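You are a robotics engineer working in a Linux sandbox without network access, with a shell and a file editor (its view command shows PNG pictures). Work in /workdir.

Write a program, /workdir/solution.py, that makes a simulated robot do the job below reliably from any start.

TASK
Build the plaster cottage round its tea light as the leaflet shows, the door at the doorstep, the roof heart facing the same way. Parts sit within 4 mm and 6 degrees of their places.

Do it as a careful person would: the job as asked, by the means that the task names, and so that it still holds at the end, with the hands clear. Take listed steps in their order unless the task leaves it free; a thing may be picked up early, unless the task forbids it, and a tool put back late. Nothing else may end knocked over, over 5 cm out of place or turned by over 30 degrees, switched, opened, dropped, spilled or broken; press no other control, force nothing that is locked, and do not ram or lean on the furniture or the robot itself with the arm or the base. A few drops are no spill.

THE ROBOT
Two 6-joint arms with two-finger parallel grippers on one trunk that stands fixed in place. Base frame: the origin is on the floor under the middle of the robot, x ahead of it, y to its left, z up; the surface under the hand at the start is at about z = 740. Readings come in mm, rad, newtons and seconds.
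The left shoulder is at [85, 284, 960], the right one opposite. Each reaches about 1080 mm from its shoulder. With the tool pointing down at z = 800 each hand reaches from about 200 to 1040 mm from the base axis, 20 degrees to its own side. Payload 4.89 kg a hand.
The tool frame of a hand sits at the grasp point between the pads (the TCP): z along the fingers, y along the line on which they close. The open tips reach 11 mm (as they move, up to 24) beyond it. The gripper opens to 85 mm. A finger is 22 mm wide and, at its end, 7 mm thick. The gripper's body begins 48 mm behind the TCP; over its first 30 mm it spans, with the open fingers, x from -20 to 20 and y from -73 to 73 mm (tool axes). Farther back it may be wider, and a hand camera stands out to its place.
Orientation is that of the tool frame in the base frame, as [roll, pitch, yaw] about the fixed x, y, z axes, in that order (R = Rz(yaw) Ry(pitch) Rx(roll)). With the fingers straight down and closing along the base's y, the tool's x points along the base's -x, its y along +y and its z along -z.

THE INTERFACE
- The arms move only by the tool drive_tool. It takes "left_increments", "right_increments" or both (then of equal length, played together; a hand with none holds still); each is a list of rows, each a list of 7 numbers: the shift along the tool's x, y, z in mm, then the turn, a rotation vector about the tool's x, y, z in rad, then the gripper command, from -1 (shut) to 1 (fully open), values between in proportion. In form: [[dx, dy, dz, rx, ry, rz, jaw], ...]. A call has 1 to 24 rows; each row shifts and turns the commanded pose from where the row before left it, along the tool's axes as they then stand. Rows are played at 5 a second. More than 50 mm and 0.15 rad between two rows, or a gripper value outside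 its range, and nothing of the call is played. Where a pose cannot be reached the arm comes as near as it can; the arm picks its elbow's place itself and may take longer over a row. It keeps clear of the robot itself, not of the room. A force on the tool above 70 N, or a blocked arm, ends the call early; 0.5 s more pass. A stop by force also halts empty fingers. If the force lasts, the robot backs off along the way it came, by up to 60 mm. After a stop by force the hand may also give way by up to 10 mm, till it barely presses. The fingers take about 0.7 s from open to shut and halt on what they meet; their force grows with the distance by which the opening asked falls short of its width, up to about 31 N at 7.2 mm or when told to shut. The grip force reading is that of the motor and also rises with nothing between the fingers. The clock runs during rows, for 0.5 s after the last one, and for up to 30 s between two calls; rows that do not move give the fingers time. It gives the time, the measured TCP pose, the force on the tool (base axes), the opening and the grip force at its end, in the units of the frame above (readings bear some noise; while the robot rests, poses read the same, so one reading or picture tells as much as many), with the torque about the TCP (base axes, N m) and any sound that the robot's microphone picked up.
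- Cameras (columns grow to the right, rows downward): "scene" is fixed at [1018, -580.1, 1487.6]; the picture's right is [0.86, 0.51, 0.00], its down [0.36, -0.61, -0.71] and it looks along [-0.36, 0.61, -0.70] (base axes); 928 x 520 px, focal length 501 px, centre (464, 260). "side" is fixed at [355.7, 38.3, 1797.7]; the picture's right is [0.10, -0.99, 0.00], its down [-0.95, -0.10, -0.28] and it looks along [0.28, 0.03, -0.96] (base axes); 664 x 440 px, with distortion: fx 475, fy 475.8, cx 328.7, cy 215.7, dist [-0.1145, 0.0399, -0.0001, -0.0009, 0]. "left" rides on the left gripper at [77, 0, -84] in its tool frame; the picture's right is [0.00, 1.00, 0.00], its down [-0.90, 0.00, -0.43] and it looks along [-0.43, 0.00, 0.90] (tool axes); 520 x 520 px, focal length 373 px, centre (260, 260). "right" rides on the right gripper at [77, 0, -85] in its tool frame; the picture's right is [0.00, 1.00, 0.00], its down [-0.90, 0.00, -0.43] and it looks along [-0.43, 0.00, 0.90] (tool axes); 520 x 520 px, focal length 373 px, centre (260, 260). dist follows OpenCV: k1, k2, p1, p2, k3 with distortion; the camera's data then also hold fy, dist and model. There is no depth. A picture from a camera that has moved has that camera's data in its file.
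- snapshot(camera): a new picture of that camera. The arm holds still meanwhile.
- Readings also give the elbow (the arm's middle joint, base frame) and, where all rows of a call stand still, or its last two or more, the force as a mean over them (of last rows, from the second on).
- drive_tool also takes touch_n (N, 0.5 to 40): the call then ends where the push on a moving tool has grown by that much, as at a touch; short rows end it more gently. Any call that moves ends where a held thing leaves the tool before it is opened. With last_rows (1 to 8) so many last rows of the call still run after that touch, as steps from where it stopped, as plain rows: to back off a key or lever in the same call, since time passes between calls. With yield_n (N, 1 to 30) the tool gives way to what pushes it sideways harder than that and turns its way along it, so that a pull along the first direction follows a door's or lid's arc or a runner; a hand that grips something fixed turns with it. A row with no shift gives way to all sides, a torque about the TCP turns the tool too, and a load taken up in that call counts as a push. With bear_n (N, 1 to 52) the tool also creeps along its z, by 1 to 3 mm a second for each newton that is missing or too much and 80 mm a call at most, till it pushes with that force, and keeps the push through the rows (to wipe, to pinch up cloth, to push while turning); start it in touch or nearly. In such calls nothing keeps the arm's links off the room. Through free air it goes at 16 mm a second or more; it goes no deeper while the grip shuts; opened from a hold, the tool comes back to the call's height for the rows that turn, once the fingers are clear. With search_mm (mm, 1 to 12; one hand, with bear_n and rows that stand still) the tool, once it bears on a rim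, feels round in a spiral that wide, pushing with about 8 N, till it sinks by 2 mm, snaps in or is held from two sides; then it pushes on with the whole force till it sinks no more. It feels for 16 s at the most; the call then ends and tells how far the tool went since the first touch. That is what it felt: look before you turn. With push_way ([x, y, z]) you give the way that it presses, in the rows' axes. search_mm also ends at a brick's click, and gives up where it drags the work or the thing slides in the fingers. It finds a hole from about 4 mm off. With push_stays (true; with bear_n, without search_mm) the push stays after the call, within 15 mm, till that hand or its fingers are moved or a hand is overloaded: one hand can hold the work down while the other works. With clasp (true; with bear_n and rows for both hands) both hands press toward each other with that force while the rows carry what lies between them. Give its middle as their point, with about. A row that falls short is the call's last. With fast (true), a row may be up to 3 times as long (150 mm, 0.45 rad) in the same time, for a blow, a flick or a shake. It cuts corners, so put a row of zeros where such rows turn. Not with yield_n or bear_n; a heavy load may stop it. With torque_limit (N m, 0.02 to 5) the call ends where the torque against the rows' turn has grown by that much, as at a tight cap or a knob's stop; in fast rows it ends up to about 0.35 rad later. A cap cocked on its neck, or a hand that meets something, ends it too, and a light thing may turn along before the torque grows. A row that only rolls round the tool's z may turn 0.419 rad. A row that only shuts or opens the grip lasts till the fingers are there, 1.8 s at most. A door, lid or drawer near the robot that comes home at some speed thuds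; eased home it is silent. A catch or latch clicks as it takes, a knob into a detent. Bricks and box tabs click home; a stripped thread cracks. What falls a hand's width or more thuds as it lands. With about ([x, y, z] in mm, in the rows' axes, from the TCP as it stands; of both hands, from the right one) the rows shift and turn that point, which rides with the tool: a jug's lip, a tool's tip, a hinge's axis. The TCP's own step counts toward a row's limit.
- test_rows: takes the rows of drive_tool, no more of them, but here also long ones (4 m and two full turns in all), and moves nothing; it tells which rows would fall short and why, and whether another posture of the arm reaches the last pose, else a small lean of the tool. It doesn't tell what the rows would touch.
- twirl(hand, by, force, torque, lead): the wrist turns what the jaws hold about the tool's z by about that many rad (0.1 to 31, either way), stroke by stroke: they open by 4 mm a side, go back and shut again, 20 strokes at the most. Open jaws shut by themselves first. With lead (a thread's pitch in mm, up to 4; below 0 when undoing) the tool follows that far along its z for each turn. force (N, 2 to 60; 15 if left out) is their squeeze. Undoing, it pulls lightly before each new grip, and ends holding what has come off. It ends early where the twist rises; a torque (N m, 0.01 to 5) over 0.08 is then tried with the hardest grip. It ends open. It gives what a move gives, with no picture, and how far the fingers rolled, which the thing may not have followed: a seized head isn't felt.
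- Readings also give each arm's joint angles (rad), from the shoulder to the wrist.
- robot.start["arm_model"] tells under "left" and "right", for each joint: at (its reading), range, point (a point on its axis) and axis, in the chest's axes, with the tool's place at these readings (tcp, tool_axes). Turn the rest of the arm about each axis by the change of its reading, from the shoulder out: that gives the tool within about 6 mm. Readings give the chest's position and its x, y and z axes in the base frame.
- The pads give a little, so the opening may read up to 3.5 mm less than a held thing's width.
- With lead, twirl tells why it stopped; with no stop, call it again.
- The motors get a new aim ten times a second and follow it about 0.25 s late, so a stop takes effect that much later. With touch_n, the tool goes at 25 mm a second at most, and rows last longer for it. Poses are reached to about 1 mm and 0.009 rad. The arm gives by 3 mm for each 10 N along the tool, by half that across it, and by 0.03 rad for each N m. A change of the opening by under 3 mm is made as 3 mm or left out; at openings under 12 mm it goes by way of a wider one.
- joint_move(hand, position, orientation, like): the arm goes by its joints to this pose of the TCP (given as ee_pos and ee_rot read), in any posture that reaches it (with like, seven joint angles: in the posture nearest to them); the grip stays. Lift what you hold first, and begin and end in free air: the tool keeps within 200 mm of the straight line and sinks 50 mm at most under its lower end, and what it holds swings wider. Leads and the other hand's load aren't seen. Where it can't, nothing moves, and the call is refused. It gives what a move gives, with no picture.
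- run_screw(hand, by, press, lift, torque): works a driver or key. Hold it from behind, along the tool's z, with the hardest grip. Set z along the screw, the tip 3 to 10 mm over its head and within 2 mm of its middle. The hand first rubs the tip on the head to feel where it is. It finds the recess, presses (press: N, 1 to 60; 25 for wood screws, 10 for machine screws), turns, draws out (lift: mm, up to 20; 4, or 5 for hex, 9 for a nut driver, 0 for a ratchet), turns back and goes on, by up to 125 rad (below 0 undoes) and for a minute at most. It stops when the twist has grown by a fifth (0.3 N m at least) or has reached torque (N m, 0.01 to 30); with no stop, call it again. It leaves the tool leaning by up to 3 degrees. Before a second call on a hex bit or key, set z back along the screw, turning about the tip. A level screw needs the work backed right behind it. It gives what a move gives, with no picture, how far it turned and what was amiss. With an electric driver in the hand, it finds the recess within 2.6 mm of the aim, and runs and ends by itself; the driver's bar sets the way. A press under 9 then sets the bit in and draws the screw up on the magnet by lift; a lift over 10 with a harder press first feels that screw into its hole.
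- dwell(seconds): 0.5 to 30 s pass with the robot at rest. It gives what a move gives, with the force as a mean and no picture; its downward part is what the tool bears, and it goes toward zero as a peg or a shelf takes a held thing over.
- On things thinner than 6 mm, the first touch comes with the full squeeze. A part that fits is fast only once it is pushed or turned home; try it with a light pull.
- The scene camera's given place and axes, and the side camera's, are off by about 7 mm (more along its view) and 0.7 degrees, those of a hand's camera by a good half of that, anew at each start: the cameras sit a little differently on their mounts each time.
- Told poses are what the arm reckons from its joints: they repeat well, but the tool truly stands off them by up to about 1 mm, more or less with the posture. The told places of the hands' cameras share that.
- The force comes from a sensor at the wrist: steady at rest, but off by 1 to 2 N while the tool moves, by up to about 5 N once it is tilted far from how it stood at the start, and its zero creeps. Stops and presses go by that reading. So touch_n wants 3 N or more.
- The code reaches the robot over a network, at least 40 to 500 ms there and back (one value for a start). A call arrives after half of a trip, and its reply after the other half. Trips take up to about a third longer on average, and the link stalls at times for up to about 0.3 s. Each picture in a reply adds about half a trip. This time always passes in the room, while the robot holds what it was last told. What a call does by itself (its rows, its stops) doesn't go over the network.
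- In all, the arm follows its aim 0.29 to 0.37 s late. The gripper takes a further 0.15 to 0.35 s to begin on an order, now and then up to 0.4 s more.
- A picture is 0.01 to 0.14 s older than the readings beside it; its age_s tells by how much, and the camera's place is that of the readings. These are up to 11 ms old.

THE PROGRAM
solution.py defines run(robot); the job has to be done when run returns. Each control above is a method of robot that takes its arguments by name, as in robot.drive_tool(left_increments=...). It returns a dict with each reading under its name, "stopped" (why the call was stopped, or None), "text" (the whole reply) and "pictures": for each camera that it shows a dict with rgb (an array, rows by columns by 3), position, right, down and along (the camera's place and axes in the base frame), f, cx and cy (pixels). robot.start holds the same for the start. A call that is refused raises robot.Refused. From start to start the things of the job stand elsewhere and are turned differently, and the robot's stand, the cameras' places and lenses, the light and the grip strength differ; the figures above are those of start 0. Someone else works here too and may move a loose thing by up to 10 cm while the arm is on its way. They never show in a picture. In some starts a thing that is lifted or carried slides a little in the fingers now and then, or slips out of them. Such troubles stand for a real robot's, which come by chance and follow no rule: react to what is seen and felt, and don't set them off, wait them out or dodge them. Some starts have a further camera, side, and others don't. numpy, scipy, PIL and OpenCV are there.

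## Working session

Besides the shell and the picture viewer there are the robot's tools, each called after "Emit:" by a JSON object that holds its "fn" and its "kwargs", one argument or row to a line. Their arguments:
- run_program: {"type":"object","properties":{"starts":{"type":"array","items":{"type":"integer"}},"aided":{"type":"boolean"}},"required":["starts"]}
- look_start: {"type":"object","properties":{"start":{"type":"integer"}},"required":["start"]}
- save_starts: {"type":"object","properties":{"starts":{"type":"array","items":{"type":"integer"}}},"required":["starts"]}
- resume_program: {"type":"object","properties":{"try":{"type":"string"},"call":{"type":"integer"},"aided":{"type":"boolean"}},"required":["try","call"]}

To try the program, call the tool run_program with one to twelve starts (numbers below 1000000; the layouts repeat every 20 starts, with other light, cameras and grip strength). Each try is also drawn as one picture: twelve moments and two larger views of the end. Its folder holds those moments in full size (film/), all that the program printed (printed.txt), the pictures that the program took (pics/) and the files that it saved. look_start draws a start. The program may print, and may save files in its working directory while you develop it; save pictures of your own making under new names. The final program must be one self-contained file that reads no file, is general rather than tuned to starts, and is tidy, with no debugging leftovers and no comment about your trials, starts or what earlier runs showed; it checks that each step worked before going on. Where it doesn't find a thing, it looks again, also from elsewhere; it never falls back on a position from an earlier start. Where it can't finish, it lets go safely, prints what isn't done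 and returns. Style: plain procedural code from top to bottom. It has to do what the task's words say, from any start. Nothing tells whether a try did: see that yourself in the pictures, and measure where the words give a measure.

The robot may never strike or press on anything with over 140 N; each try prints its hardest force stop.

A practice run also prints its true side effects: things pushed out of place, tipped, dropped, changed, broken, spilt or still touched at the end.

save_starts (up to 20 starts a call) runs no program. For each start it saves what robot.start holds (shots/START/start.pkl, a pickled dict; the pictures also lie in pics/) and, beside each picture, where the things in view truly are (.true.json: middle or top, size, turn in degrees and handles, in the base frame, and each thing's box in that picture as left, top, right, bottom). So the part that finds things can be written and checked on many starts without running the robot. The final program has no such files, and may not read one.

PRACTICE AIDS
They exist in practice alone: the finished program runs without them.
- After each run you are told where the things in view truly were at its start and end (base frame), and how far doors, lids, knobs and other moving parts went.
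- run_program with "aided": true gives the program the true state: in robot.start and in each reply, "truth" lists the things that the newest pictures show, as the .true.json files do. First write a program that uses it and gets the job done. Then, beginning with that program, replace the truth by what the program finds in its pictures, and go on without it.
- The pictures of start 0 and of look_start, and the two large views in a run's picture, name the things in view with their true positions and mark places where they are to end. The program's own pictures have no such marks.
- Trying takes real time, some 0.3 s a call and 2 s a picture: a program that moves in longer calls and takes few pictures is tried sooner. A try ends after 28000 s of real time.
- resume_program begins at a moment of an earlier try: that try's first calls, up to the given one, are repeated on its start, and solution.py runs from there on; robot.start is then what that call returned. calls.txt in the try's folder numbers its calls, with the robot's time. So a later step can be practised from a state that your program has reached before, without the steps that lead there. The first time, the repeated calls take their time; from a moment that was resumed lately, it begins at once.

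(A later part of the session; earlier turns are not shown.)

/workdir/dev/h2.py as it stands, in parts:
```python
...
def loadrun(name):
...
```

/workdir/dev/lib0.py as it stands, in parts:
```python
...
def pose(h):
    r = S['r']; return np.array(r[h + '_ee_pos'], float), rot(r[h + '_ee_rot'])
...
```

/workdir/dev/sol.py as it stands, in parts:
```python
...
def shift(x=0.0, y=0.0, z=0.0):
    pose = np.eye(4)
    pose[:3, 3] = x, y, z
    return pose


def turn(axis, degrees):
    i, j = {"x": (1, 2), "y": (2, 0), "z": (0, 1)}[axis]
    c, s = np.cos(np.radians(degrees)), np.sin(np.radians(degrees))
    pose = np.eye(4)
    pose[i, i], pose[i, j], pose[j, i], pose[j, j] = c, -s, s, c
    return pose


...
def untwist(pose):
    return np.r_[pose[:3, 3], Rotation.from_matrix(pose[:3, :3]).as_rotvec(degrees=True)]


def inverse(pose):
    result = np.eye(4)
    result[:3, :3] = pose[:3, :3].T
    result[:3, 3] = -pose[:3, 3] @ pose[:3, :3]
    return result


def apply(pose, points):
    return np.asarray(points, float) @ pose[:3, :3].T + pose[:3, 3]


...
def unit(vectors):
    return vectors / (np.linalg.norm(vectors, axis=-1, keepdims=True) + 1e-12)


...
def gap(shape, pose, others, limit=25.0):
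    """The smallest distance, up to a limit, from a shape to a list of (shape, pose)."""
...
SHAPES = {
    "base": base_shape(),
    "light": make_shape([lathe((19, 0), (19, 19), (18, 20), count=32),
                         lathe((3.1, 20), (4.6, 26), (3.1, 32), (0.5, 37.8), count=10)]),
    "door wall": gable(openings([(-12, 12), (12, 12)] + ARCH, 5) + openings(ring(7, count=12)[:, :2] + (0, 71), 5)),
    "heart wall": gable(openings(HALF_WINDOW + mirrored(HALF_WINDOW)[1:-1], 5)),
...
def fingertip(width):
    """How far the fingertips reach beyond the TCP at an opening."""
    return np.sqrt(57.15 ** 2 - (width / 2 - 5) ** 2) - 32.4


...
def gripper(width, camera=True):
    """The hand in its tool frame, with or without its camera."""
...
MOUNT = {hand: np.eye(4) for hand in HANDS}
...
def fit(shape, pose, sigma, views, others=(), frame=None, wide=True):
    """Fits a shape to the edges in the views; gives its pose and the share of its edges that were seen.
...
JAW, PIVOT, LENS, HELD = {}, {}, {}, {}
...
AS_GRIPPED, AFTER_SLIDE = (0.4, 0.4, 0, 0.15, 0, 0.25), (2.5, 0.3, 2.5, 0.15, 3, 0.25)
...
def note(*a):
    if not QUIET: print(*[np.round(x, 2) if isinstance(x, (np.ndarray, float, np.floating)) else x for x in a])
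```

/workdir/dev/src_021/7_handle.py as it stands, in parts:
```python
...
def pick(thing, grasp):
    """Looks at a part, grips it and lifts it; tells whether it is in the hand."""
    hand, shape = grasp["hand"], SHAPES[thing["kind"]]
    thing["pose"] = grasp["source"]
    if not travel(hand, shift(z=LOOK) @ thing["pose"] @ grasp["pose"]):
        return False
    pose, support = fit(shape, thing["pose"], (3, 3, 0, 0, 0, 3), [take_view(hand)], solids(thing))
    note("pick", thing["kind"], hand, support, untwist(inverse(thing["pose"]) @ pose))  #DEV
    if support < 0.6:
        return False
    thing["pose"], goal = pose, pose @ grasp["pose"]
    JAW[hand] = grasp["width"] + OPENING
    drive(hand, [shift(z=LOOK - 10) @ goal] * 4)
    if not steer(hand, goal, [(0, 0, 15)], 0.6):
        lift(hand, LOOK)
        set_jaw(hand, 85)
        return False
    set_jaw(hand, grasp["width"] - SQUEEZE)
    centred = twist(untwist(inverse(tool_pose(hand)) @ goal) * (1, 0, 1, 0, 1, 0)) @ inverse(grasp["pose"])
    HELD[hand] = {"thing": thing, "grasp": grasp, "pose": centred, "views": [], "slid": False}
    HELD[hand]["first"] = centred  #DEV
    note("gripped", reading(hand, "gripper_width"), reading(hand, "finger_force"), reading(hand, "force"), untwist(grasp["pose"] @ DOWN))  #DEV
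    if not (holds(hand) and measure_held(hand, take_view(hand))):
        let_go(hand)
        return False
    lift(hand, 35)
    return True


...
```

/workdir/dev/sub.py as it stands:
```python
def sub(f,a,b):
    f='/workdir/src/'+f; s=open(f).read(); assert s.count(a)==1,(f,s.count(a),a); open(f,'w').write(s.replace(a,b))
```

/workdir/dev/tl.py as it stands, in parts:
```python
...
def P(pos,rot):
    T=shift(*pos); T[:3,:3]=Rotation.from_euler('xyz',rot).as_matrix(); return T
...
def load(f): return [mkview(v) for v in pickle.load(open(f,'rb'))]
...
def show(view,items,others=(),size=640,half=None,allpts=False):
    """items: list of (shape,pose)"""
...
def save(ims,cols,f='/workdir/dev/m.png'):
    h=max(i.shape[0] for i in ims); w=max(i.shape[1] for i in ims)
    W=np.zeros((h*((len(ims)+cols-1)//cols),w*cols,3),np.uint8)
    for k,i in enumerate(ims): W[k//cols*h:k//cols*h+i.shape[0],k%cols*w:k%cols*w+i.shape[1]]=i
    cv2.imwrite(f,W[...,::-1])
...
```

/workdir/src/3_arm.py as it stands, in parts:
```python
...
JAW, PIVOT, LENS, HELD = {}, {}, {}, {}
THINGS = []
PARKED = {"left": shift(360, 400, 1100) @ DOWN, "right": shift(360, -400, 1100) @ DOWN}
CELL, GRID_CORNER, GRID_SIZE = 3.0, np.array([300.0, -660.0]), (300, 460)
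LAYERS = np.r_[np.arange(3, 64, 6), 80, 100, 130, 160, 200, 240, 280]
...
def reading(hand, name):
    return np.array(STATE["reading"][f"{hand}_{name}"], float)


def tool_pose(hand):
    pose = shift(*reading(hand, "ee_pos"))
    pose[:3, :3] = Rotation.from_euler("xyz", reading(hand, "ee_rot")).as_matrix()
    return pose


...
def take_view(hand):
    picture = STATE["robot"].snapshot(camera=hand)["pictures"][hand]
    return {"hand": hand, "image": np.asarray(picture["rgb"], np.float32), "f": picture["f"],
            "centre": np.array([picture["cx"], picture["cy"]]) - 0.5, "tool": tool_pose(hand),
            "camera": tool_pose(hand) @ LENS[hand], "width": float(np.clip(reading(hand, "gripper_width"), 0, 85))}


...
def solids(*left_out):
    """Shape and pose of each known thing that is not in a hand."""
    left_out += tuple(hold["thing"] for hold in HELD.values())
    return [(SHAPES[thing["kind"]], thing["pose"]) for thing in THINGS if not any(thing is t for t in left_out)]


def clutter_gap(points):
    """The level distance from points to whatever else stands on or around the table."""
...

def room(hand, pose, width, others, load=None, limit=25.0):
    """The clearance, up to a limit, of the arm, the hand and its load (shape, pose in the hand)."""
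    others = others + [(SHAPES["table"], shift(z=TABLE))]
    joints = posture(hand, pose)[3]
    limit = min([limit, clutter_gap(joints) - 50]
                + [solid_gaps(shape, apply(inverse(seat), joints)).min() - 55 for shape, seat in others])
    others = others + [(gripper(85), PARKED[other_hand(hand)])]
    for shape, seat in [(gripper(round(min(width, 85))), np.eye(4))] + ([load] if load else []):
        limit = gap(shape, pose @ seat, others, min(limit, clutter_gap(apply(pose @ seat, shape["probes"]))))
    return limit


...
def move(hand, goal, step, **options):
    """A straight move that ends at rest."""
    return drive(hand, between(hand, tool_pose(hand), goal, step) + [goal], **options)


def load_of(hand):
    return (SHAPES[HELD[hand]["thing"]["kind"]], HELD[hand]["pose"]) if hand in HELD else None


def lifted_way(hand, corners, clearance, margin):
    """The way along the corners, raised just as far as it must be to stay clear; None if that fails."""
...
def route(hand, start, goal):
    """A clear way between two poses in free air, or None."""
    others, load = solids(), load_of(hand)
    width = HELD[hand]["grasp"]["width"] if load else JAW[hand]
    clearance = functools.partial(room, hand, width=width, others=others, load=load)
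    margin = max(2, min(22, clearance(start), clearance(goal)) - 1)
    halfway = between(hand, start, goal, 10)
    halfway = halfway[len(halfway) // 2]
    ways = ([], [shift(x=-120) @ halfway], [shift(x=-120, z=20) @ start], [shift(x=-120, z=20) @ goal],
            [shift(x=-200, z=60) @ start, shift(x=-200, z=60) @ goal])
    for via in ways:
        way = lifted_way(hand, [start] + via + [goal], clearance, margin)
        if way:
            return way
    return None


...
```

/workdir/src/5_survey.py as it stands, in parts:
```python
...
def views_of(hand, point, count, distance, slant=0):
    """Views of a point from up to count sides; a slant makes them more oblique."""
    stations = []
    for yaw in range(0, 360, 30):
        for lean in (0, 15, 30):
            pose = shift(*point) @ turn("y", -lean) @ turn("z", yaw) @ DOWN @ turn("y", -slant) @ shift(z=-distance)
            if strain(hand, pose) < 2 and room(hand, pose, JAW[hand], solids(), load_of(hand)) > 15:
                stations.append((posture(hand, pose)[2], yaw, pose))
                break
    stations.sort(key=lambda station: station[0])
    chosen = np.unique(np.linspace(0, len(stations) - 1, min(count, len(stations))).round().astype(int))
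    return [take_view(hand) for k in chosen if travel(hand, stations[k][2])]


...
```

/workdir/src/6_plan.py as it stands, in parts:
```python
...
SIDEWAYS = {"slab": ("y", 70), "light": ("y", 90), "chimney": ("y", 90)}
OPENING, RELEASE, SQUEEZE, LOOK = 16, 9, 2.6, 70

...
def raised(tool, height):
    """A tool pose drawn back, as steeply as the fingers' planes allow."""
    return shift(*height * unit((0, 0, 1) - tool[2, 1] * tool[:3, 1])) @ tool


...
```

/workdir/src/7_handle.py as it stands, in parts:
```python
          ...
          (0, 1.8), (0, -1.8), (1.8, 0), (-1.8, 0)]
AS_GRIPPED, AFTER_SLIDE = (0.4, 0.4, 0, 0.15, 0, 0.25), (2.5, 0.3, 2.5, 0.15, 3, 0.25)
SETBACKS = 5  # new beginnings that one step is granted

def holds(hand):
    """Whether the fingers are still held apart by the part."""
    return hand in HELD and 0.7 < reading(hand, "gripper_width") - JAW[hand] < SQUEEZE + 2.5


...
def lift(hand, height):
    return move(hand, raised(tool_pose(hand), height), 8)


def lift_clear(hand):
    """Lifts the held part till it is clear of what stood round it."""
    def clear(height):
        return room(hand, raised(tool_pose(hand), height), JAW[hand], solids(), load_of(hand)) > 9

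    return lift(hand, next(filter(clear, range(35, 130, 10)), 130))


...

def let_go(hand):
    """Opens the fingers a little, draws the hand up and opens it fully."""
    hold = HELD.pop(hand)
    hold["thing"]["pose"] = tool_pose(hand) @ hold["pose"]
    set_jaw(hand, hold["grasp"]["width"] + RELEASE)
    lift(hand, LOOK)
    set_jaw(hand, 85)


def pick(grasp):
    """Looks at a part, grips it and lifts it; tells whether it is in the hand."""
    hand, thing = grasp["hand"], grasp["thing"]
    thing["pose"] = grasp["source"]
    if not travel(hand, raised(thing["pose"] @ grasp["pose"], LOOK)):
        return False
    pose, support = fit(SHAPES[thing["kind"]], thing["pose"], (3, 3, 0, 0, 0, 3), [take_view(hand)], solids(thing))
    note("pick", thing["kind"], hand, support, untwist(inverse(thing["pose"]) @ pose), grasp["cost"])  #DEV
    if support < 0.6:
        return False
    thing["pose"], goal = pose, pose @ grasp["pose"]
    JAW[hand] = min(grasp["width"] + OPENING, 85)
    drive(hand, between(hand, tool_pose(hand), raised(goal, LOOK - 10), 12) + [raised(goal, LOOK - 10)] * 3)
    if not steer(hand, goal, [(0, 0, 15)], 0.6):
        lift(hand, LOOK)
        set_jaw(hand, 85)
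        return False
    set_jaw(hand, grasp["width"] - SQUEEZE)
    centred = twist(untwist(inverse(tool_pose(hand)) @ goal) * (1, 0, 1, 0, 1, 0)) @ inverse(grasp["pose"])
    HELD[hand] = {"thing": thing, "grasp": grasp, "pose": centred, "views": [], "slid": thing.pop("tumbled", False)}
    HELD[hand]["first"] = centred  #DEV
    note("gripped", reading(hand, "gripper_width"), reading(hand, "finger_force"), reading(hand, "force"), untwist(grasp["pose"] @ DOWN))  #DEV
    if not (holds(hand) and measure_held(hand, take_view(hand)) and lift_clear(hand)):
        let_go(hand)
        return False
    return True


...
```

```bash
cd /workdir/dev && cat > h5.py <<'EOF'
from tl import *
from PIL import Image
H=pickle.load(open('holds.pkl','rb'))
PADS=shift(z=15)
def prep(name,seq):
    h=seq[0]['hand']; MOUNT[h]=seq[0]['mount']
    st=pickle.load(open(f'/workdir/runs/{name}/state.pkl','rb'))
    LENS[h]=st[4][h] if len(st)>4 else inverse(seq[0]['tool'])@seq[0]['camera']
    for v in seq: v['image']=v['image'].astype(np.float32)
    return h
def fit_in_hand(kind,pose,sigma,views,wide=True):
    views=[{**v,'camera':LENS[v['hand']],'tool':np.eye(4)} for v in views]
    return fit(SHAPES[kind],pose,sigma,views,(),PADS,wide)
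def pen(pose,old,down):
    c=untwist(inverse(PADS)@pose@inverse(old)@PADS); d=c[:3]@down
    return 0.02*max(0,-d-0.5)+0.008*np.linalg.norm(c[:3]-d*down)+0.002*abs(c[4]),c
def explain(kind,old,views,full):
    down=unit(-views[-1]['tool'][2,:3]*(1,0,1))
    staying=fit_in_hand(kind,old,AS_GRIPPED,views,False)[1]
    starts=[(0,0)]
    if full: starts=itertools.product(range(0,36,5),(0,-7,7,-15,15,-25,25,-36,36,-48,48,-60,60,-75,75,-90,90))
    best=(-9,)
    for drop,pitch in starts:
        p,s=fit_in_hand(kind,PADS@turn('y',pitch)@inverse(PADS)@shift(*drop*down)@old,(1.5,.3,2.5,.15,3,.25),views)
        q,c=pen(p,old,down)
        if s-q>best[0]: best=(s-q,s,p,c)
    return staying,*best
if __name__=='__main__':
  part=int(sys.argv[1])
  for i,(name,big,seq) in enumerate(H):
    if i%2!=part or len(seq)<3 or name<'020' or not all('true' in v for v in seq[:3]): continue
    h=prep(name,seq); kind,first=seq[0]['held'][h]
    old,s0=fit_in_hand(kind,first,AS_GRIPPED,seq[:1],False)
    def td(v): return v['tool'][:3,:3].T@(v['true']-apply(v['tool']@old,SHAPES[kind]['middle']))
    d=td(seq[1])-td(seq[0]); real=np.hypot(d[0],d[2])>2.2
    st,net,s,p,c=explain(kind,old,seq[1:2],False)
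    line=f"{name} {kind} {'REAL' if real else ''} {d[[0,2]].round(0)} s0={s0:.2f} st={st:.2f} net={net-st:+.2f}"
    if st<0.85 or net>st+0.02 or real:
        t=time.time(); st,net,s,p,c=explain(kind,old,seq[1:3],True)
        e=seq[2]['tool'][:3,:3].T@(seq[2]['true']-apply(seq[2]['tool']@p,SHAPES[kind]['middle']))-td(seq[0])
        line+=f" => st={st:.2f} s={s:.2f} net={net-st:+.2f} {c[[0,2,4]].round(1)} err{e[[0,2]].round(0)} {time.time()-t:.0f}s"
        print(line,flush=True)
EOF
export OMP_NUM_THREADS=1; (timeout 550 python3 h5.py 0 > o1.txt 2>&1 &  timeout 550 python3 h5.py 1 > o2.txt 2>&1; wait); cat o1.txt o2.txt | sort -k2,3 | tr -s ' '| cut -c1-170
```

```text
020_start2 beam [-0. 1.] s0=1.00 st=0.83 net=+0.01 => st=0.87 s=0.88 net=+0.01 [ 0. 0.1 -0.3] err[1. 1.] 2s
021_start8 beam [-0. 1.] s0=0.99 st=0.88 net=+0.04 => st=0.89 s=0.92 net=+0.03 [-0. 0.5 -0.6] err[-0. 0.] 2s
022_start6 beam [-0. 0.] s0=1.00 st=0.71 net=+0.05 => st=0.77 s=0.81 net=+0.04 [ 0.1 -0.2 -0.3] err[0. 0.] 2s
020_start1 beam [-1. 1.] s0=0.98 st=0.79 net=+0.03 => st=0.80 s=0.81 net=+0.01 [ 0. 0.2 -0.4] err[-1. -0.] 2s
021_start14 beam [-1. 0.] s0=1.00 st=0.72 net=+0.00 => st=0.73 s=0.74 net=+0.00 [-0.2 0.8 -0.5] err[-1. -0.] 2s
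020_start3 beam [0. 0.] s0=0.97 st=0.78 net=+0.02 => st=0.81 s=0.83 net=+0.01 [ 0. 0.1 -0.3] err[-0. 0.] 2s
022_start18 beam [0. 0.] s0=1.00 st=0.84 net=+0.00 => st=0.90 s=0.91 net=+0.01 [-0.2 0.8 -0.5] err[ 0. -0.] 2s
022_start4 beam [0. 0.] s0=1.00 st=0.84 net=+0.01 => st=0.88 s=0.91 net=+0.02 [-0. 0.4 -0.5] err[ 1. -0.] 2s
021_start18 beam REAL [0. 3.] s0=1.00 st=0.66 net=+0.21 => st=0.75 s=0.91 net=+0.16 [ 0. 3.4 -0.5] err[0. 1.] 2s
021_start14 chimney [ 1. -0.] s0=0.91 st=0.82 net=-0.01 => st=0.84 s=0.84 net=-0.00 [ 0. -0. 0.] err[-0. 0.] 2s
021_start16 chimney [ 0. -0.] s0=0.92 st=0.82 net=-0.00 => st=0.83 s=0.83 net=+0.01 [ 0.2 -0.4 -0.1] err[ 0. -0.] 2s
022_start4 chimney [ 1. -0.] s0=0.92 st=0.85 net=-0.00 => st=0.85 s=0.85 net=+0.00 [ 0.2 -0.3 0.2] err[ 0. -0.] 2s
022_start6 chimney [ 0. -0.] s0=0.91 st=0.82 net=-0.00 => st=0.83 s=0.83 net=+0.00 [ 0.4 0.1 -0.5] err[ 0. -0.] 2s
020_start1 chimney [1. 0.] s0=0.89 st=0.84 net=-0.00 => st=0.84 s=0.85 net=+0.00 [-0.2 0.4 0. ] err[ 0. -1.] 2s
020_start3 door wall [-1. 0.] s0=0.96 st=0.90 net=+0.03 => st=0.91 s=0.93 net=+0.02 [ 0.1 -0.6 0.2] err[-1. 1.] 2s
020_start4 door wall [ 1. -1.] s0=0.96 st=0.91 net=+0.02 => st=0.94 s=0.95 net=+0.02 [ 0.1 -0.5 0.2] err[1. 0.] 2s
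020_start5 door wall REAL [1. 5.] s0=0.94 st=0.88 net=+0.07 => st=0.88 s=0.96 net=+0.06 [0.3 3.9 3.5] err[-0. 0.] 2s
020_start9 door wall [ 2. -1.] s0=0.75 st=0.84 net=+0.11 => st=0.97 s=0.97 net=-0.00 [-1.3 -0.4 0.1] err[ 2. -0.] 2s
021_start19 door wall [-0. -1.] s0=0.96 st=0.96 net=+0.02 => st=0.97 s=0.98 net=+0.01 [ 0.1 -0.4 0.1] err[ 0. -0.] 2s
021_start6 door wall [ 1. -1.] s0=0.93 st=0.83 net=+0.03 => st=0.88 s=0.91 net=+0.03 [ 0.1 -0.4 0.3] err[0. 0.] 2s
022_start18 door wall [0. 0.] s0=0.95 st=0.80 net=+0.01 => st=0.84 s=0.87 net=+0.02 [ 0.2 -0.4 -0.3] err[-1. 1.] 2s
022_start6 door wall [ 1. -1.] s0=0.91 st=0.93 net=+0.03 => st=0.94 s=0.96 net=+0.02 [ 0.2 -0.5 0.3] err[-0. 0.] 2s
022_start9 door wall [ 0. -0.] s0=0.93 st=0.96 net=+0.02 => st=0.97 s=0.99 net=+0.01 [ 0.3 -0.4 0.2] err[-1. -0.] 2s
020_start0 heart [ 0. -0.] s0=0.75 st=0.82 net=+0.11 => st=0.82 s=0.95 net=+0.11 [ 1.8 -0.5 -4.5] err[-1. -0.] 2s
020_start3 heart [ 1. -0.] s0=0.88 st=0.81 net=+0.00 => st=0.85 s=0.86 net=-0.00 [ 0.5 -0.5 -0.7] err[1. 0.] 1s
021_start17 heart [ 0. -0.] s0=0.96 st=0.84 net=+0.02 => st=0.84 s=0.88 net=+0.03 [-1.1 0.6 1.5] err[ 1. -1.] 1s
022_start18 heart [ 0. -0.] s0=0.94 st=0.87 net=+0.02 => st=0.89 s=0.93 net=+0.02 [ 0.9 -1. -1. ] err[-1. 1.] 1s
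022_start6 heart [ 0. -0.] s0=0.83 st=0.93 net=+0.02 => st=0.94 s=0.97 net=+0.02 [ 0.4 -1.1 0.7] err[-0. 1.] 2s
021_start14 heart [-0. -1.] s0=0.91 st=0.78 net=+0.01 => st=0.84 s=0.92 net=+0.06 [-2.1 1.6 2.9] err[ 2. -2.] 1s
020_start1 heart [-1. -0.] s0=0.34 st=0.57 net=+0.34 => st=0.57 s=0.97 net=+0.37 [-1.2 -1. -0.9] err[0. 1.] 1s
020_start11 heart [-1. 0.] s0=0.82 st=0.73 net=+0.02 => st=0.76 s=0.82 net=+0.04 [ 1.8 -0.9 -5.2] err[-1. 2.] 2s
020_start13 heart [-1. 0.] s0=0.90 st=0.78 net=-0.00 => st=0.84 s=0.91 net=+0.05 [-1.8 1.1 2.8] err[ 0. -1.] 1s
020_start2 heart [-1. 0.] s0=0.96 st=0.75 net=+0.00 => st=0.82 s=0.82 net=-0.01 [ 0.6 -0.7 -0.6] err[-2. 1.] 1s
021_start19 heart [-1. -0.] s0=0.84 st=0.82 net=+0.01 => st=0.81 s=0.81 net=+0.00 [-0.1 -0.1 -0.1] err[-1. -0.] 1s
022_start4 heart [-1. -0.] s0=0.83 st=0.81 net=+0.04 => st=0.82 s=0.88 net=+0.03 [ 0.7 -1.2 -0.5] err[-1. 1.] 2s
022_start7 heart [0. 0.] s0=0.94 st=0.80 net=+0.05 => st=0.85 s=0.93 net=+0.06 [-2.3 2.1 2.8] err[ 1. -2.] 1s
020_start12 heart REAL [-3. 1.] s0=0.94 st=0.99 net=-0.02 => st=0.97 s=0.99 net=+0.01 [-0. -0.6 0.2] err[-4. 1.] 1s
020_start12 heart wall REAL [ 3. -0.] s0=0.96 st=0.79 net=+0.00 => st=0.86 s=0.86 net=-0.00 [-0.4 0.2 0.2] err[ 4. -0.] 2s
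020_start13 heart wall REAL [ 2. -1.] s0=0.93 st=0.88 net=+0.00 => st=0.90 s=0.92 net=+0.01 [-0.1 -0.6 0.1] err[ 2. -0.] 2s
020_start2 heart wall [-0. -0.] s0=0.92 st=0.86 net=+0.03 => st=0.92 s=0.93 net=+0.02 [-0.2 -0.4 0.3] err[ 0. -0.] 2s
020_start3 heart wall [-1. -0.] s0=0.99 st=0.91 net=+0.03 => st=0.91 s=0.94 net=+0.02 [ 0.1 -0.3 0.3] err[-1. 1.] 2s
020_start5 heart wall REAL [32. 19.] s0=0.79 st=0.23 net=+0.01 => st=0.18 s=0.26 net=+0.07 [0.2 0.6 0.7] err[34. 17.] 2s
021_start18 heart wall [-0. -0.] s0=0.97 st=0.85 net=+0.02 => st=0.90 s=0.92 net=+0.01 [ 0. -0.2 0.3] err[-0. 0.] 2s
021_start6 heart wall [-1. -0.] s0=0.95 st=0.82 net=+0.03 => st=0.86 s=0.87 net=+0.01 [ 0.1 -0.5 0.3] err[-1. -0.] 2s
022_start9 heart wall REAL [13. 31.] s0=0.94 st=0.40 net=+0.06 => st=0.37 s=0.62 net=+0.24 [ 1.5 16.2 -7. ] err[15. 11.] 2s
020_start13 light [ 1. -0.] s0=0.90 st=0.85 net=+0.03 => st=0.87 s=0.92 net=+0.04 [ 0. 0.1 -1. ] err[1. 0.] 2s
020_start8 light [-0. -1.] s0=0.88 st=0.80 net=-0.00 => st=0.86 s=0.87 net=+0.00 [ 0.3 -0.4 -0.2] err[-1. -0.] 2s
021_start8 light [-0. -0.] s0=0.97 st=0.84 net=-0.00 => st=0.86 s=0.88 net=+0.01 [ 0.2 -0.3 0.1] err[-1. 0.] 2s
021_start19 light [-1. 0.] s0=0.92 st=0.82 net=-0.01 => st=0.85 s=0.85 net=+0.00 [ 0.3 -0.4 -0.1] err[-1. 1.] 2s
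022_start4 light [0. 1.] s0=0.95 st=0.84 net=-0.01 => st=0.89 s=0.90 net=+0.01 [ 0.4 -0.5 -0. ] err[-0. 1.] 2s
020_start3 light [1. 0.] s0=0.93 st=0.92 net=+0.02 => st=0.94 s=0.96 net=+0.02 [ 0.2 -0.3 0.2] err[-0. 0.] 2s
020_start11 light REAL [0. 2.] s0=0.88 st=0.49 net=+0.32 => st=0.73 s=0.86 net=+0.14 [ 0. 2.6 -0.3] err[0. 0.] 2s
020_start0 side wall [ 0. -0.] s0=0.81 st=0.67 net=+0.18 => st=0.81 s=0.89 net=+0.08 [-0.9 7.8 0.8] err[ 1. -8.] 1s
020_start1 side wall [1. 0.] s0=0.86 st=0.78 net=+0.06 => st=0.85 s=0.87 net=+0.02 [-0.7 -0.3 0.3] err[1. 0.] 1s
020_start1 side wall [1. 0.] s0=0.92 st=0.82 net=+0.06 => st=0.81 s=0.88 net=+0.06 [-0.4 -0.6 0.4] err[1. 1.] 1s
020_start10 side wall [ 0. -0.] s0=0.85 st=0.88 net=+0.07 => st=0.89 s=0.96 net=+0.07 [-0. -0.6 -0.4] err[1. 1.] 1s
020_start11 side wall REAL [-2. 0.] s0=0.94 st=0.87 net=-0.00 => st=0.87 s=0.88 net=-0.00 [ 0.4 0.1 -0. ] err[-2. -0.] 1s
020_start11 side wall REAL [-2. 0.] s0=0.95 st=0.84 net=+0.01 => st=0.88 s=0.89 net=+0.00 [0.3 0. 0. ] err[-2. 0.] 1s
020_start12 side wall [-0. -0.] s0=0.91 st=0.88 net=+0.02 => st=0.92 s=0.94 net=+0.01 [-0.5 0.1 0.5] err[-0. -0.] 1s
020_start12 side wall [-1. -0.] s0=0.93 st=0.91 net=+0.05 => st=0.99 s=1.00 net=-0.00 [-0.4 0.1 0.5] err[-0. 0.] 1s
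020_start13 side wall REAL [1. 5.] s0=0.93 st=0.57 net=+0.31 => st=0.60 s=0.89 net=+0.29 [-0.3 4.6 0.4] err[1. 0.] 1s
020_start3 side wall [-1. 0.] s0=0.96 st=0.97 net=+0.03 => st=0.96 s=1.00 net=+0.03 [ 0.2 -0.1 0.6] err[-2. -0.] 1s
020_start8 side wall [ 1. -0.] s0=0.75 st=0.78 net=+0.04 => st=0.80 s=0.82 net=+0.02 [-0.4 -0.4 -0.4] err[1. 1.] 1s
020_start8 side wall [ 1. -0.] s0=0.81 st=0.78 net=+0.05 => st=0.82 s=0.84 net=+0.00 [-1.2 -0.1 -0.3] err[2. 1.] 2s
020_start8 side wall [ 1. -0.] s0=0.84 st=0.81 net=+0.01 => st=0.73 s=0.74 net=+0.01 [-0.3 -0.1 -0.4] err[ 1. -0.] 2s
020_start8 side wall [0. 1.] s0=0.79 st=0.84 net=+0.01 => st=0.84 s=0.87 net=+0.02 [-0.6 -0.1 -0.4] err[1. 0.] 2s
020_start9 side wall [0. 0.] s0=0.88 st=0.82 net=+0.01 => st=0.85 s=0.90 net=+0.03 [-2.9 8.2 0.9] err[ 3. -8.] 1s
020_start9 side wall [1. 0.] s0=0.46 st=0.51 net=-0.00 => st=0.47 s=0.71 net=+0.11 [-2.2 3.4 58.5] err[-15. 8.] 1s
020_start9 side wall REAL [-2. 1.] s0=0.36 st=0.36 net=-0.03 => st=0.47 s=0.70 net=+0.18 [ -1. 1.3 -23.4] err[9. 2.] 1s
021_start18 side wall REAL [-0. 18.] s0=0.99 st=0.40 net=+0.19 => st=0.46 s=0.97 net=+0.51 [-0.1 18.1 0.1] err[-0. -0.] 1s
021_start18 side wall REAL [0. 7.] s0=0.98 st=0.77 net=+0.18 => st=0.81 s=0.97 net=+0.15 [0.7 5. 0.1] err[-0. 1.] 1s
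021_start19 side wall REAL [-0. 6.] s0=0.99 st=0.74 net=+0.23 => st=0.76 s=0.97 net=+0.21 [-0. 6.6 0.1] err[-0. -1.] 1s
021_start6 side wall [0. 0.] s0=0.98 st=0.84 net=+0.03 => st=0.86 s=0.88 net=+0.01 [ 0.1 0.1 -0.2] err[ 0. -0.] 1s
021_start8 side wall [ 0. -0.] s0=0.69 st=0.69 net=+0.11 => st=0.74 s=0.78 net=+0.03 [ 0.1 -0. -0.1] err[ 0. -0.] 2s
022_start18 side wall [-0. 0.] s0=0.96 st=0.91 net=+0.04 => st=0.97 s=0.98 net=+0.01 [ 0.2 0.1 -0.7] err[-0. -0.] 1s
022_start5 side wall [-0. -0.] s0=0.95 st=0.77 net=+0.04 => st=0.80 s=0.85 net=+0.05 [-0.2 0.1 0.3] err[ 0. -0.] 1s
022_start5 side wall REAL [-1. 4.] s0=0.95 st=0.73 net=+0.21 => st=0.85 s=0.98 net=+0.13 [ 0.1 3.1 -0.3] err[-1. -0.] 1s
022_start6 side wall [0. 0.] s0=0.92 st=0.96 net=+0.03 => st=0.97 s=1.00 net=+0.02 [-0.1 -0.5 0.5] err[-0. 0.] 1s
022_start6 side wall [0. 0.] s0=0.95 st=0.85 net=+0.02 => st=0.86 s=0.88 net=+0.02 [-0.2 -0.1 0.4] err[1. 0.] 1s
022_start7 side wall REAL [-1. 4.] s0=0.99 st=0.80 net=+0.18 => st=0.88 s=0.98 net=+0.10 [0. 3.5 0.4] err[-1. 1.] 2s
022_start6 slab [ 0. -0.] s0=0.87 st=0.92 net=+0.03 => st=0.89 s=0.95 net=+0.05 [-0.5 0.7 0.5] err[ 1. -0.] 3s
020_start10 slab [-0. -0.] s0=0.85 st=0.81 net=+0.12 => st=0.83 s=0.95 net=+0.11 [-0.3 1.1 -1.3] err[ 0. -1.] 2s
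020_start3 slab [-0. 0.] s0=0.90 st=0.93 net=+0.02 => st=0.91 s=0.94 net=+0.03 [-0.4 0.4 0.6] err[1. 0.] 3s
021_start8 slab [-0. -0.] s0=0.98 st=0.89 net=+0.03 => st=0.89 s=0.93 net=+0.04 [ 0.3 0.4 -1.2] err[-0. -0.] 3s
020_start0 slab [-1. -0.] s0=0.67 st=0.61 net=+0.07 => st=0.55 s=0.68 net=+0.13 [ 0.7 0.9 -0.6] err[-1. -1.] 3s
020_start11 slab [-1. 0.] s0=0.54 st=0.60 net=+0.22 => st=0.67 s=0.88 net=+0.21 [1.3 1. 0.1] err[-2. -1.] 2s
020_start12 slab [-1. 1.] s0=0.54 st=0.52 net=+0.40 => st=0.49 s=0.95 net=+0.43 [-1.8 -0.3 -0.7] err[1. 1.] 2s
020_start0 slab [0. 1.] s0=0.90 st=0.82 net=+0.06 => st=0.82 s=0.91 net=+0.08 [-0.2 0.8 -1.1] err[ 1. -0.] 3s
020_start1 slab [0. 0.] s0=0.60 st=0.45 net=+0.43 => st=0.46 s=0.93 net=+0.45 [-1.8 -0.2 -1.2] err[2. 1.] 3s
020_start2 slab [0. 0.] s0=0.91 st=0.96 net=+0.02 => st=0.95 s=0.98 net=+0.03 [-0.6 0.9 0.4] err[ 1. -1.] 3s
021_start14 slab [0. 0.] s0=0.93 st=0.92 net=+0.06 => st=0.95 s=0.99 net=+0.02 [-0.6 0.9 -0.2] err[ 0. -1.] 3s
022_start6 slab [0. 0.] s0=0.92 st=0.90 net=+0.07 => st=0.89 s=0.97 net=+0.08 [-0.8 1.1 0.7] err[ 1. -0.] 3s
021_start15 slab [1. 0.] s0=0.94 st=0.83 net=+0.02 => st=0.83 s=0.87 net=+0.03 [-0.6 0.8 0.3] err[ 2. -0.] 3s
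021_start17 slab [1. 0.] s0=0.98 st=0.92 net=+0.04 => st=0.92 s=0.97 net=+0.05 [-0.1 0.7 -1.2] err[ 1. -0.] 3s
020_start12 slab REAL [4. 0.] s0=0.98 st=0.97 net=-0.00 => st=0.93 s=0.95 net=+0.01 [-0.3 -0.4 0.9] err[3. 1.] 2s
022_start4 slab REAL [1. 4.] s0=0.96 st=0.60 net=+0.29 => st=0.60 s=0.93 net=+0.30 [-1. 4. 4.6] err[1. 0.] 2s
```

```bash
cd /workdir/dev && python3 - <<'EOF'
from sub import sub
# --- sag in room
sub('3_arm.py','''def room(hand, pose, width, others, load=None, limit=25.0):
    """The clearance, up to a limit, of the arm, the hand and its load (shape, pose in the hand)."""''','''def room(hand, pose, width, others, hold=None, limit=25.0):
    """The clearance, up to a limit, of the arm, the hand and what it holds, even if that should slide down."""''')
sub('3_arm.py','''    for shape, seat in [(gripper(round(min(width, 85))), np.eye(4))] + ([load] if load else []):
        limit = gap(shape, pose @ seat, others, min(limit, clutter_gap(apply(pose @ seat, shape["probes"]))))
''','''    bodies = [(gripper(round(min(width, 85))), pose)]
    if hold:
        bodies += [(hold["shape"], shift(z=-sag) @ pose @ hold["pose"]) for sag in (hold["sag"], 0)]
    for shape, seat in bodies:
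        limit = gap(shape, seat, others, min(limit, clutter_gap(apply(seat, shape["probes"]))))
''')
sub('3_arm.py','''def load_of(hand):
    return (SHAPES[HELD[hand]["thing"]["kind"]], HELD[hand]["pose"]) if hand in HELD else None


''','')
sub('3_arm.py','''    others, load = solids(), load_of(hand)
    width = HELD[hand]["grasp"]["width"] if load else JAW[hand]
    clearance = functools.partial(room, hand, width=width, others=others, load=load)
''','''    clearance = functools.partial(room, hand, width=JAW[hand] + SQUEEZE, others=solids(), hold=HELD.get(hand))
''')
sub('3_arm.py','''THINGS = []
''','''THINGS = []
OPENING, RELEASE, SQUEEZE = 16, 9, 2.6  # the jaws against a part's width: before, after and during a grip
''')
sub('6_plan.py','OPENING, RELEASE, SQUEEZE, LOOK = 16, 9, 2.6, 70','LOOK = 70  # how far the hand stands back to look at a part')
sub('5_survey.py','room(hand, pose, JAW[hand], solids(), load_of(hand)) > 15','room(hand, pose, JAW[hand], solids()) > 15')

s=open('../src/7_handle.py').read()
a=s.index('def lift_clear'); b=s.index('def let_go')
s=s[:a]+'''def held_room(hand, pose, limit):
    return room(hand, pose, JAW[hand], solids(), HELD[hand], limit)


def lift_clear(hand):
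    """Lifts the held part till it is clear of what stood round it."""
    heights = (height for height in range(25, 220, 10) if held_room(hand, raised(tool_pose(hand), height), 16) > 15)
    return lift(hand, next(heights, 150))


def fit_in_hand(hand, pose, sigma, views, wide=True):
    """Fits the held part, in the tool's frame, to views that may have been taken at different places."""
    views = [{**view, "camera": LENS[hand], "tool": np.eye(4)} for view in views]
    return fit(HELD[hand]["shape"], pose, sigma, views, (), PADS, wide)


def slide(before, after):
    """How a part has moved between the pads, from one pose in the hand to another."""
    return untwist(inverse(PADS) @ after @ inverse(before) @ PADS)


def likeliest_slide(hand, views, drops, pitches):
    """The merit, support and pose of the slide that explains the views best; sinking is the likeliest kind."""
    before, down, results = HELD[hand]["pose"], unit(-views[-1]["tool"][2, :3] * (1, 0, 1)), []
    for drop, pitch in itertools.product(drops, pitches):
        start = PADS @ turn("y", pitch) @ inverse(PADS) @ shift(*drop * down) @ before
        pose, support = fit_in_hand(hand, start, AFTER_SLIDE, views)
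        change = slide(before, pose)
        sunk = change[:3] @ down
        cost = 0.02 * max(0, -sunk - 0.5) + 0.008 * np.linalg.norm(change[:3] - sunk * down) + 0.002 * abs(change[4])
        results.append((support - cost, support, pose))
    return max(results, key=lambda result: result[0])


def measure_held(hand, view):
    """Finds how the part sits in the fingers; tells whether it was seen there.

    Depth and pitch stay as they were until two views, against different backgrounds, show that it has slid.
    """
    hold, views = HELD[hand], [view]
    _, support = fit_in_hand(hand, hold["pose"], AS_GRIPPED, views, False)
    if support < 0.78 or likeliest_slide(hand, views, [0], [0])[0] > support + 0.04:
        asides = [shift(z=15) @ tool_pose(hand) @ shift(x) for x in (10, -10, 0)]
        lift(hand, 15)
        move(hand, max(asides, key=lambda pose: held_room(hand, pose, 6)), 5, touch_n=5)
        views.append(take_view(hand))
        _, support = fit_in_hand(hand, hold["pose"], AS_GRIPPED, views, False)
        merit, sliding, pose = likeliest_slide(hand, views, range(0, 36, 5), PITCHES)
        note("second look", support, merit, sliding, slide(hold["pose"], pose))  #DEV
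        if merit > support + 0.055 and sliding > 0.72:
            hold.update(pose=pose, views=[], slid=True)
            support = sliding
    note("held", support, "SLID" * hold["slid"], slide(inverse(hold["grasp"]["pose"]), hold["pose"]), reading(hand, "gripper_width"))  #DEV
    if support < 0.6:
        return False
    hold["views"] += views
    sigma = AFTER_SLIDE if hold["slid"] else AS_GRIPPED
    hold["pose"], _ = fit_in_hand(hand, hold["pose"], sigma, hold["views"][-3:], False)
    return True


'''+s[b:]
open('../src/7_handle.py','w').write(s)
sub('7_handle.py','''AS_GRIPPED, AFTER_SLIDE = (0.4, 0.4, 0, 0.15, 0, 0.25), (2.5, 0.3, 2.5, 0.15, 3, 0.25)
''','''AS_GRIPPED, AFTER_SLIDE = (0.4, 0.4, 0, 0.15, 0, 0.25), (1.5, 0.3, 2.5, 0.15, 3, 0.25)
PITCHES = (0, -7, 7, -15, 15, -25, 25, -36, 36, -48, 48, -60, 60, -75, 75, -90, 90)
PADS = shift(z=15)
''')
sub('7_handle.py','''    HELD[hand] = {"thing": thing, "grasp": grasp, "pose": centred, "views": [], "slid": thing.pop("tumbled", False)}
    HELD[hand]["first"] = centred  #DEV
''','''    depth = fingertip(grasp["width"]) - apply(centred, shape["corners"])[:, 2].min()
    HELD[hand] = {"thing": thing, "shape": shape, "grasp": grasp, "pose": centred, "views": [take_view(hand)],
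                  "sag": 0.75 * min(depth, 40), "slid": thing.pop("tumbled", False)}
''')
sub('7_handle.py','''    if not (holds(hand) and measure_held(hand, take_view(hand)) and lift_clear(hand)):
        let_go(hand)
        return False
    return True
''','''    if holds(hand) and fit_in_hand(hand, centred, AFTER_SLIDE, HELD[hand]["views"])[1] > 0.55:
        lift_clear(hand)
        return True
    let_go(hand)
    return False
''')
sub('7_handle.py','''    hand, thing = grasp["hand"], grasp["thing"]
    thing["pose"] = grasp["source"]
''','''    hand, thing = grasp["hand"], grasp["thing"]
    shape, thing["pose"] = SHAPES[thing["kind"]], grasp["source"]
''')
sub('7_handle.py','fit(SHAPES[thing["kind"]], thing["pose"], (3, 3, 0, 0, 0, 3)','fit(shape, thing["pose"], (3, 3, 0, 0, 0, 3)')
EOF
sh build.sh; cat > h6.py <<'EOF'
from tl import *
from h2 import loadrun
V,F,seqs=loadrun('022_start9'); v=V[31]; h='left'; MOUNT[h]=v['mount']
LENS[h]=pickle.load(open('/workdir/runs/022_start9/state.pkl','rb'))[4][h]
kind,first=v['held'][h]; HELD[h]=dict(shape=SHAPES[kind],pose=first)
w={**v,'image':cv2.imread('/workdir/runs/023_start9/pics/127_left.png')[...,::-1].astype(np.float32)}
print(fit_in_hand(h,first,AS_GRIPPED,[w],False)[1])
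m,s,p=likeliest_slide(h,[w],range(0,36,5),PITCHES); print(m,s,slide(first,p))
T=P([603.6, -31.6, 879.4],[3.141, 0.164, -2.534]); print(apply(T@p,SHAPES[kind]['middle']),'truth 610,-27,829')
for n in (32,33):
    m,s,p=likeliest_slide(h,[V[n]],range(0,36,5),PITCHES); print(m,s,slide(first,p))
V,F,seqs=loadrun('020_start5'); v=V[32]; MOUNT[h]=v['mount']; kind,first=v['held'][h]; HELD[h]=dict(shape=SHAPES[kind],pose=first); LENS[h]=inverse(v['tool'])@v['camera']
m,s,p=likeliest_slide(h,V[33:35],range(0,36,5),PITCHES); print(m,s,slide(first,p))
save([show({**V[n],'camera':LENS[h],'tool':np.eye(4)},[(SHAPES[kind],p)],half=0,size=520) for n in (32,33)],2)
EOF
OMP_NUM_THREADS=1 python3 h6.py
```

```text
0.2380114697677394
0.9305838407251055 0.962122329600309 [ 8.18 -0.2  26.51 -0.04  0.79  0.04]
[609.98 -27.37 828.84] truth 610,-27,829
0.8623480477383424 0.9320758826897471 [11.81 -0.09 30.44 -0.2   7.73  0.37]
0.5374901864001156 0.5562526040529395 [ 0.9   0.09 20.14 -0.02 -7.15  0.17]
0.1995246779223979 0.2857884207891686 [-1.93  0.34  1.1  -0.25 34.73  0.45]
```

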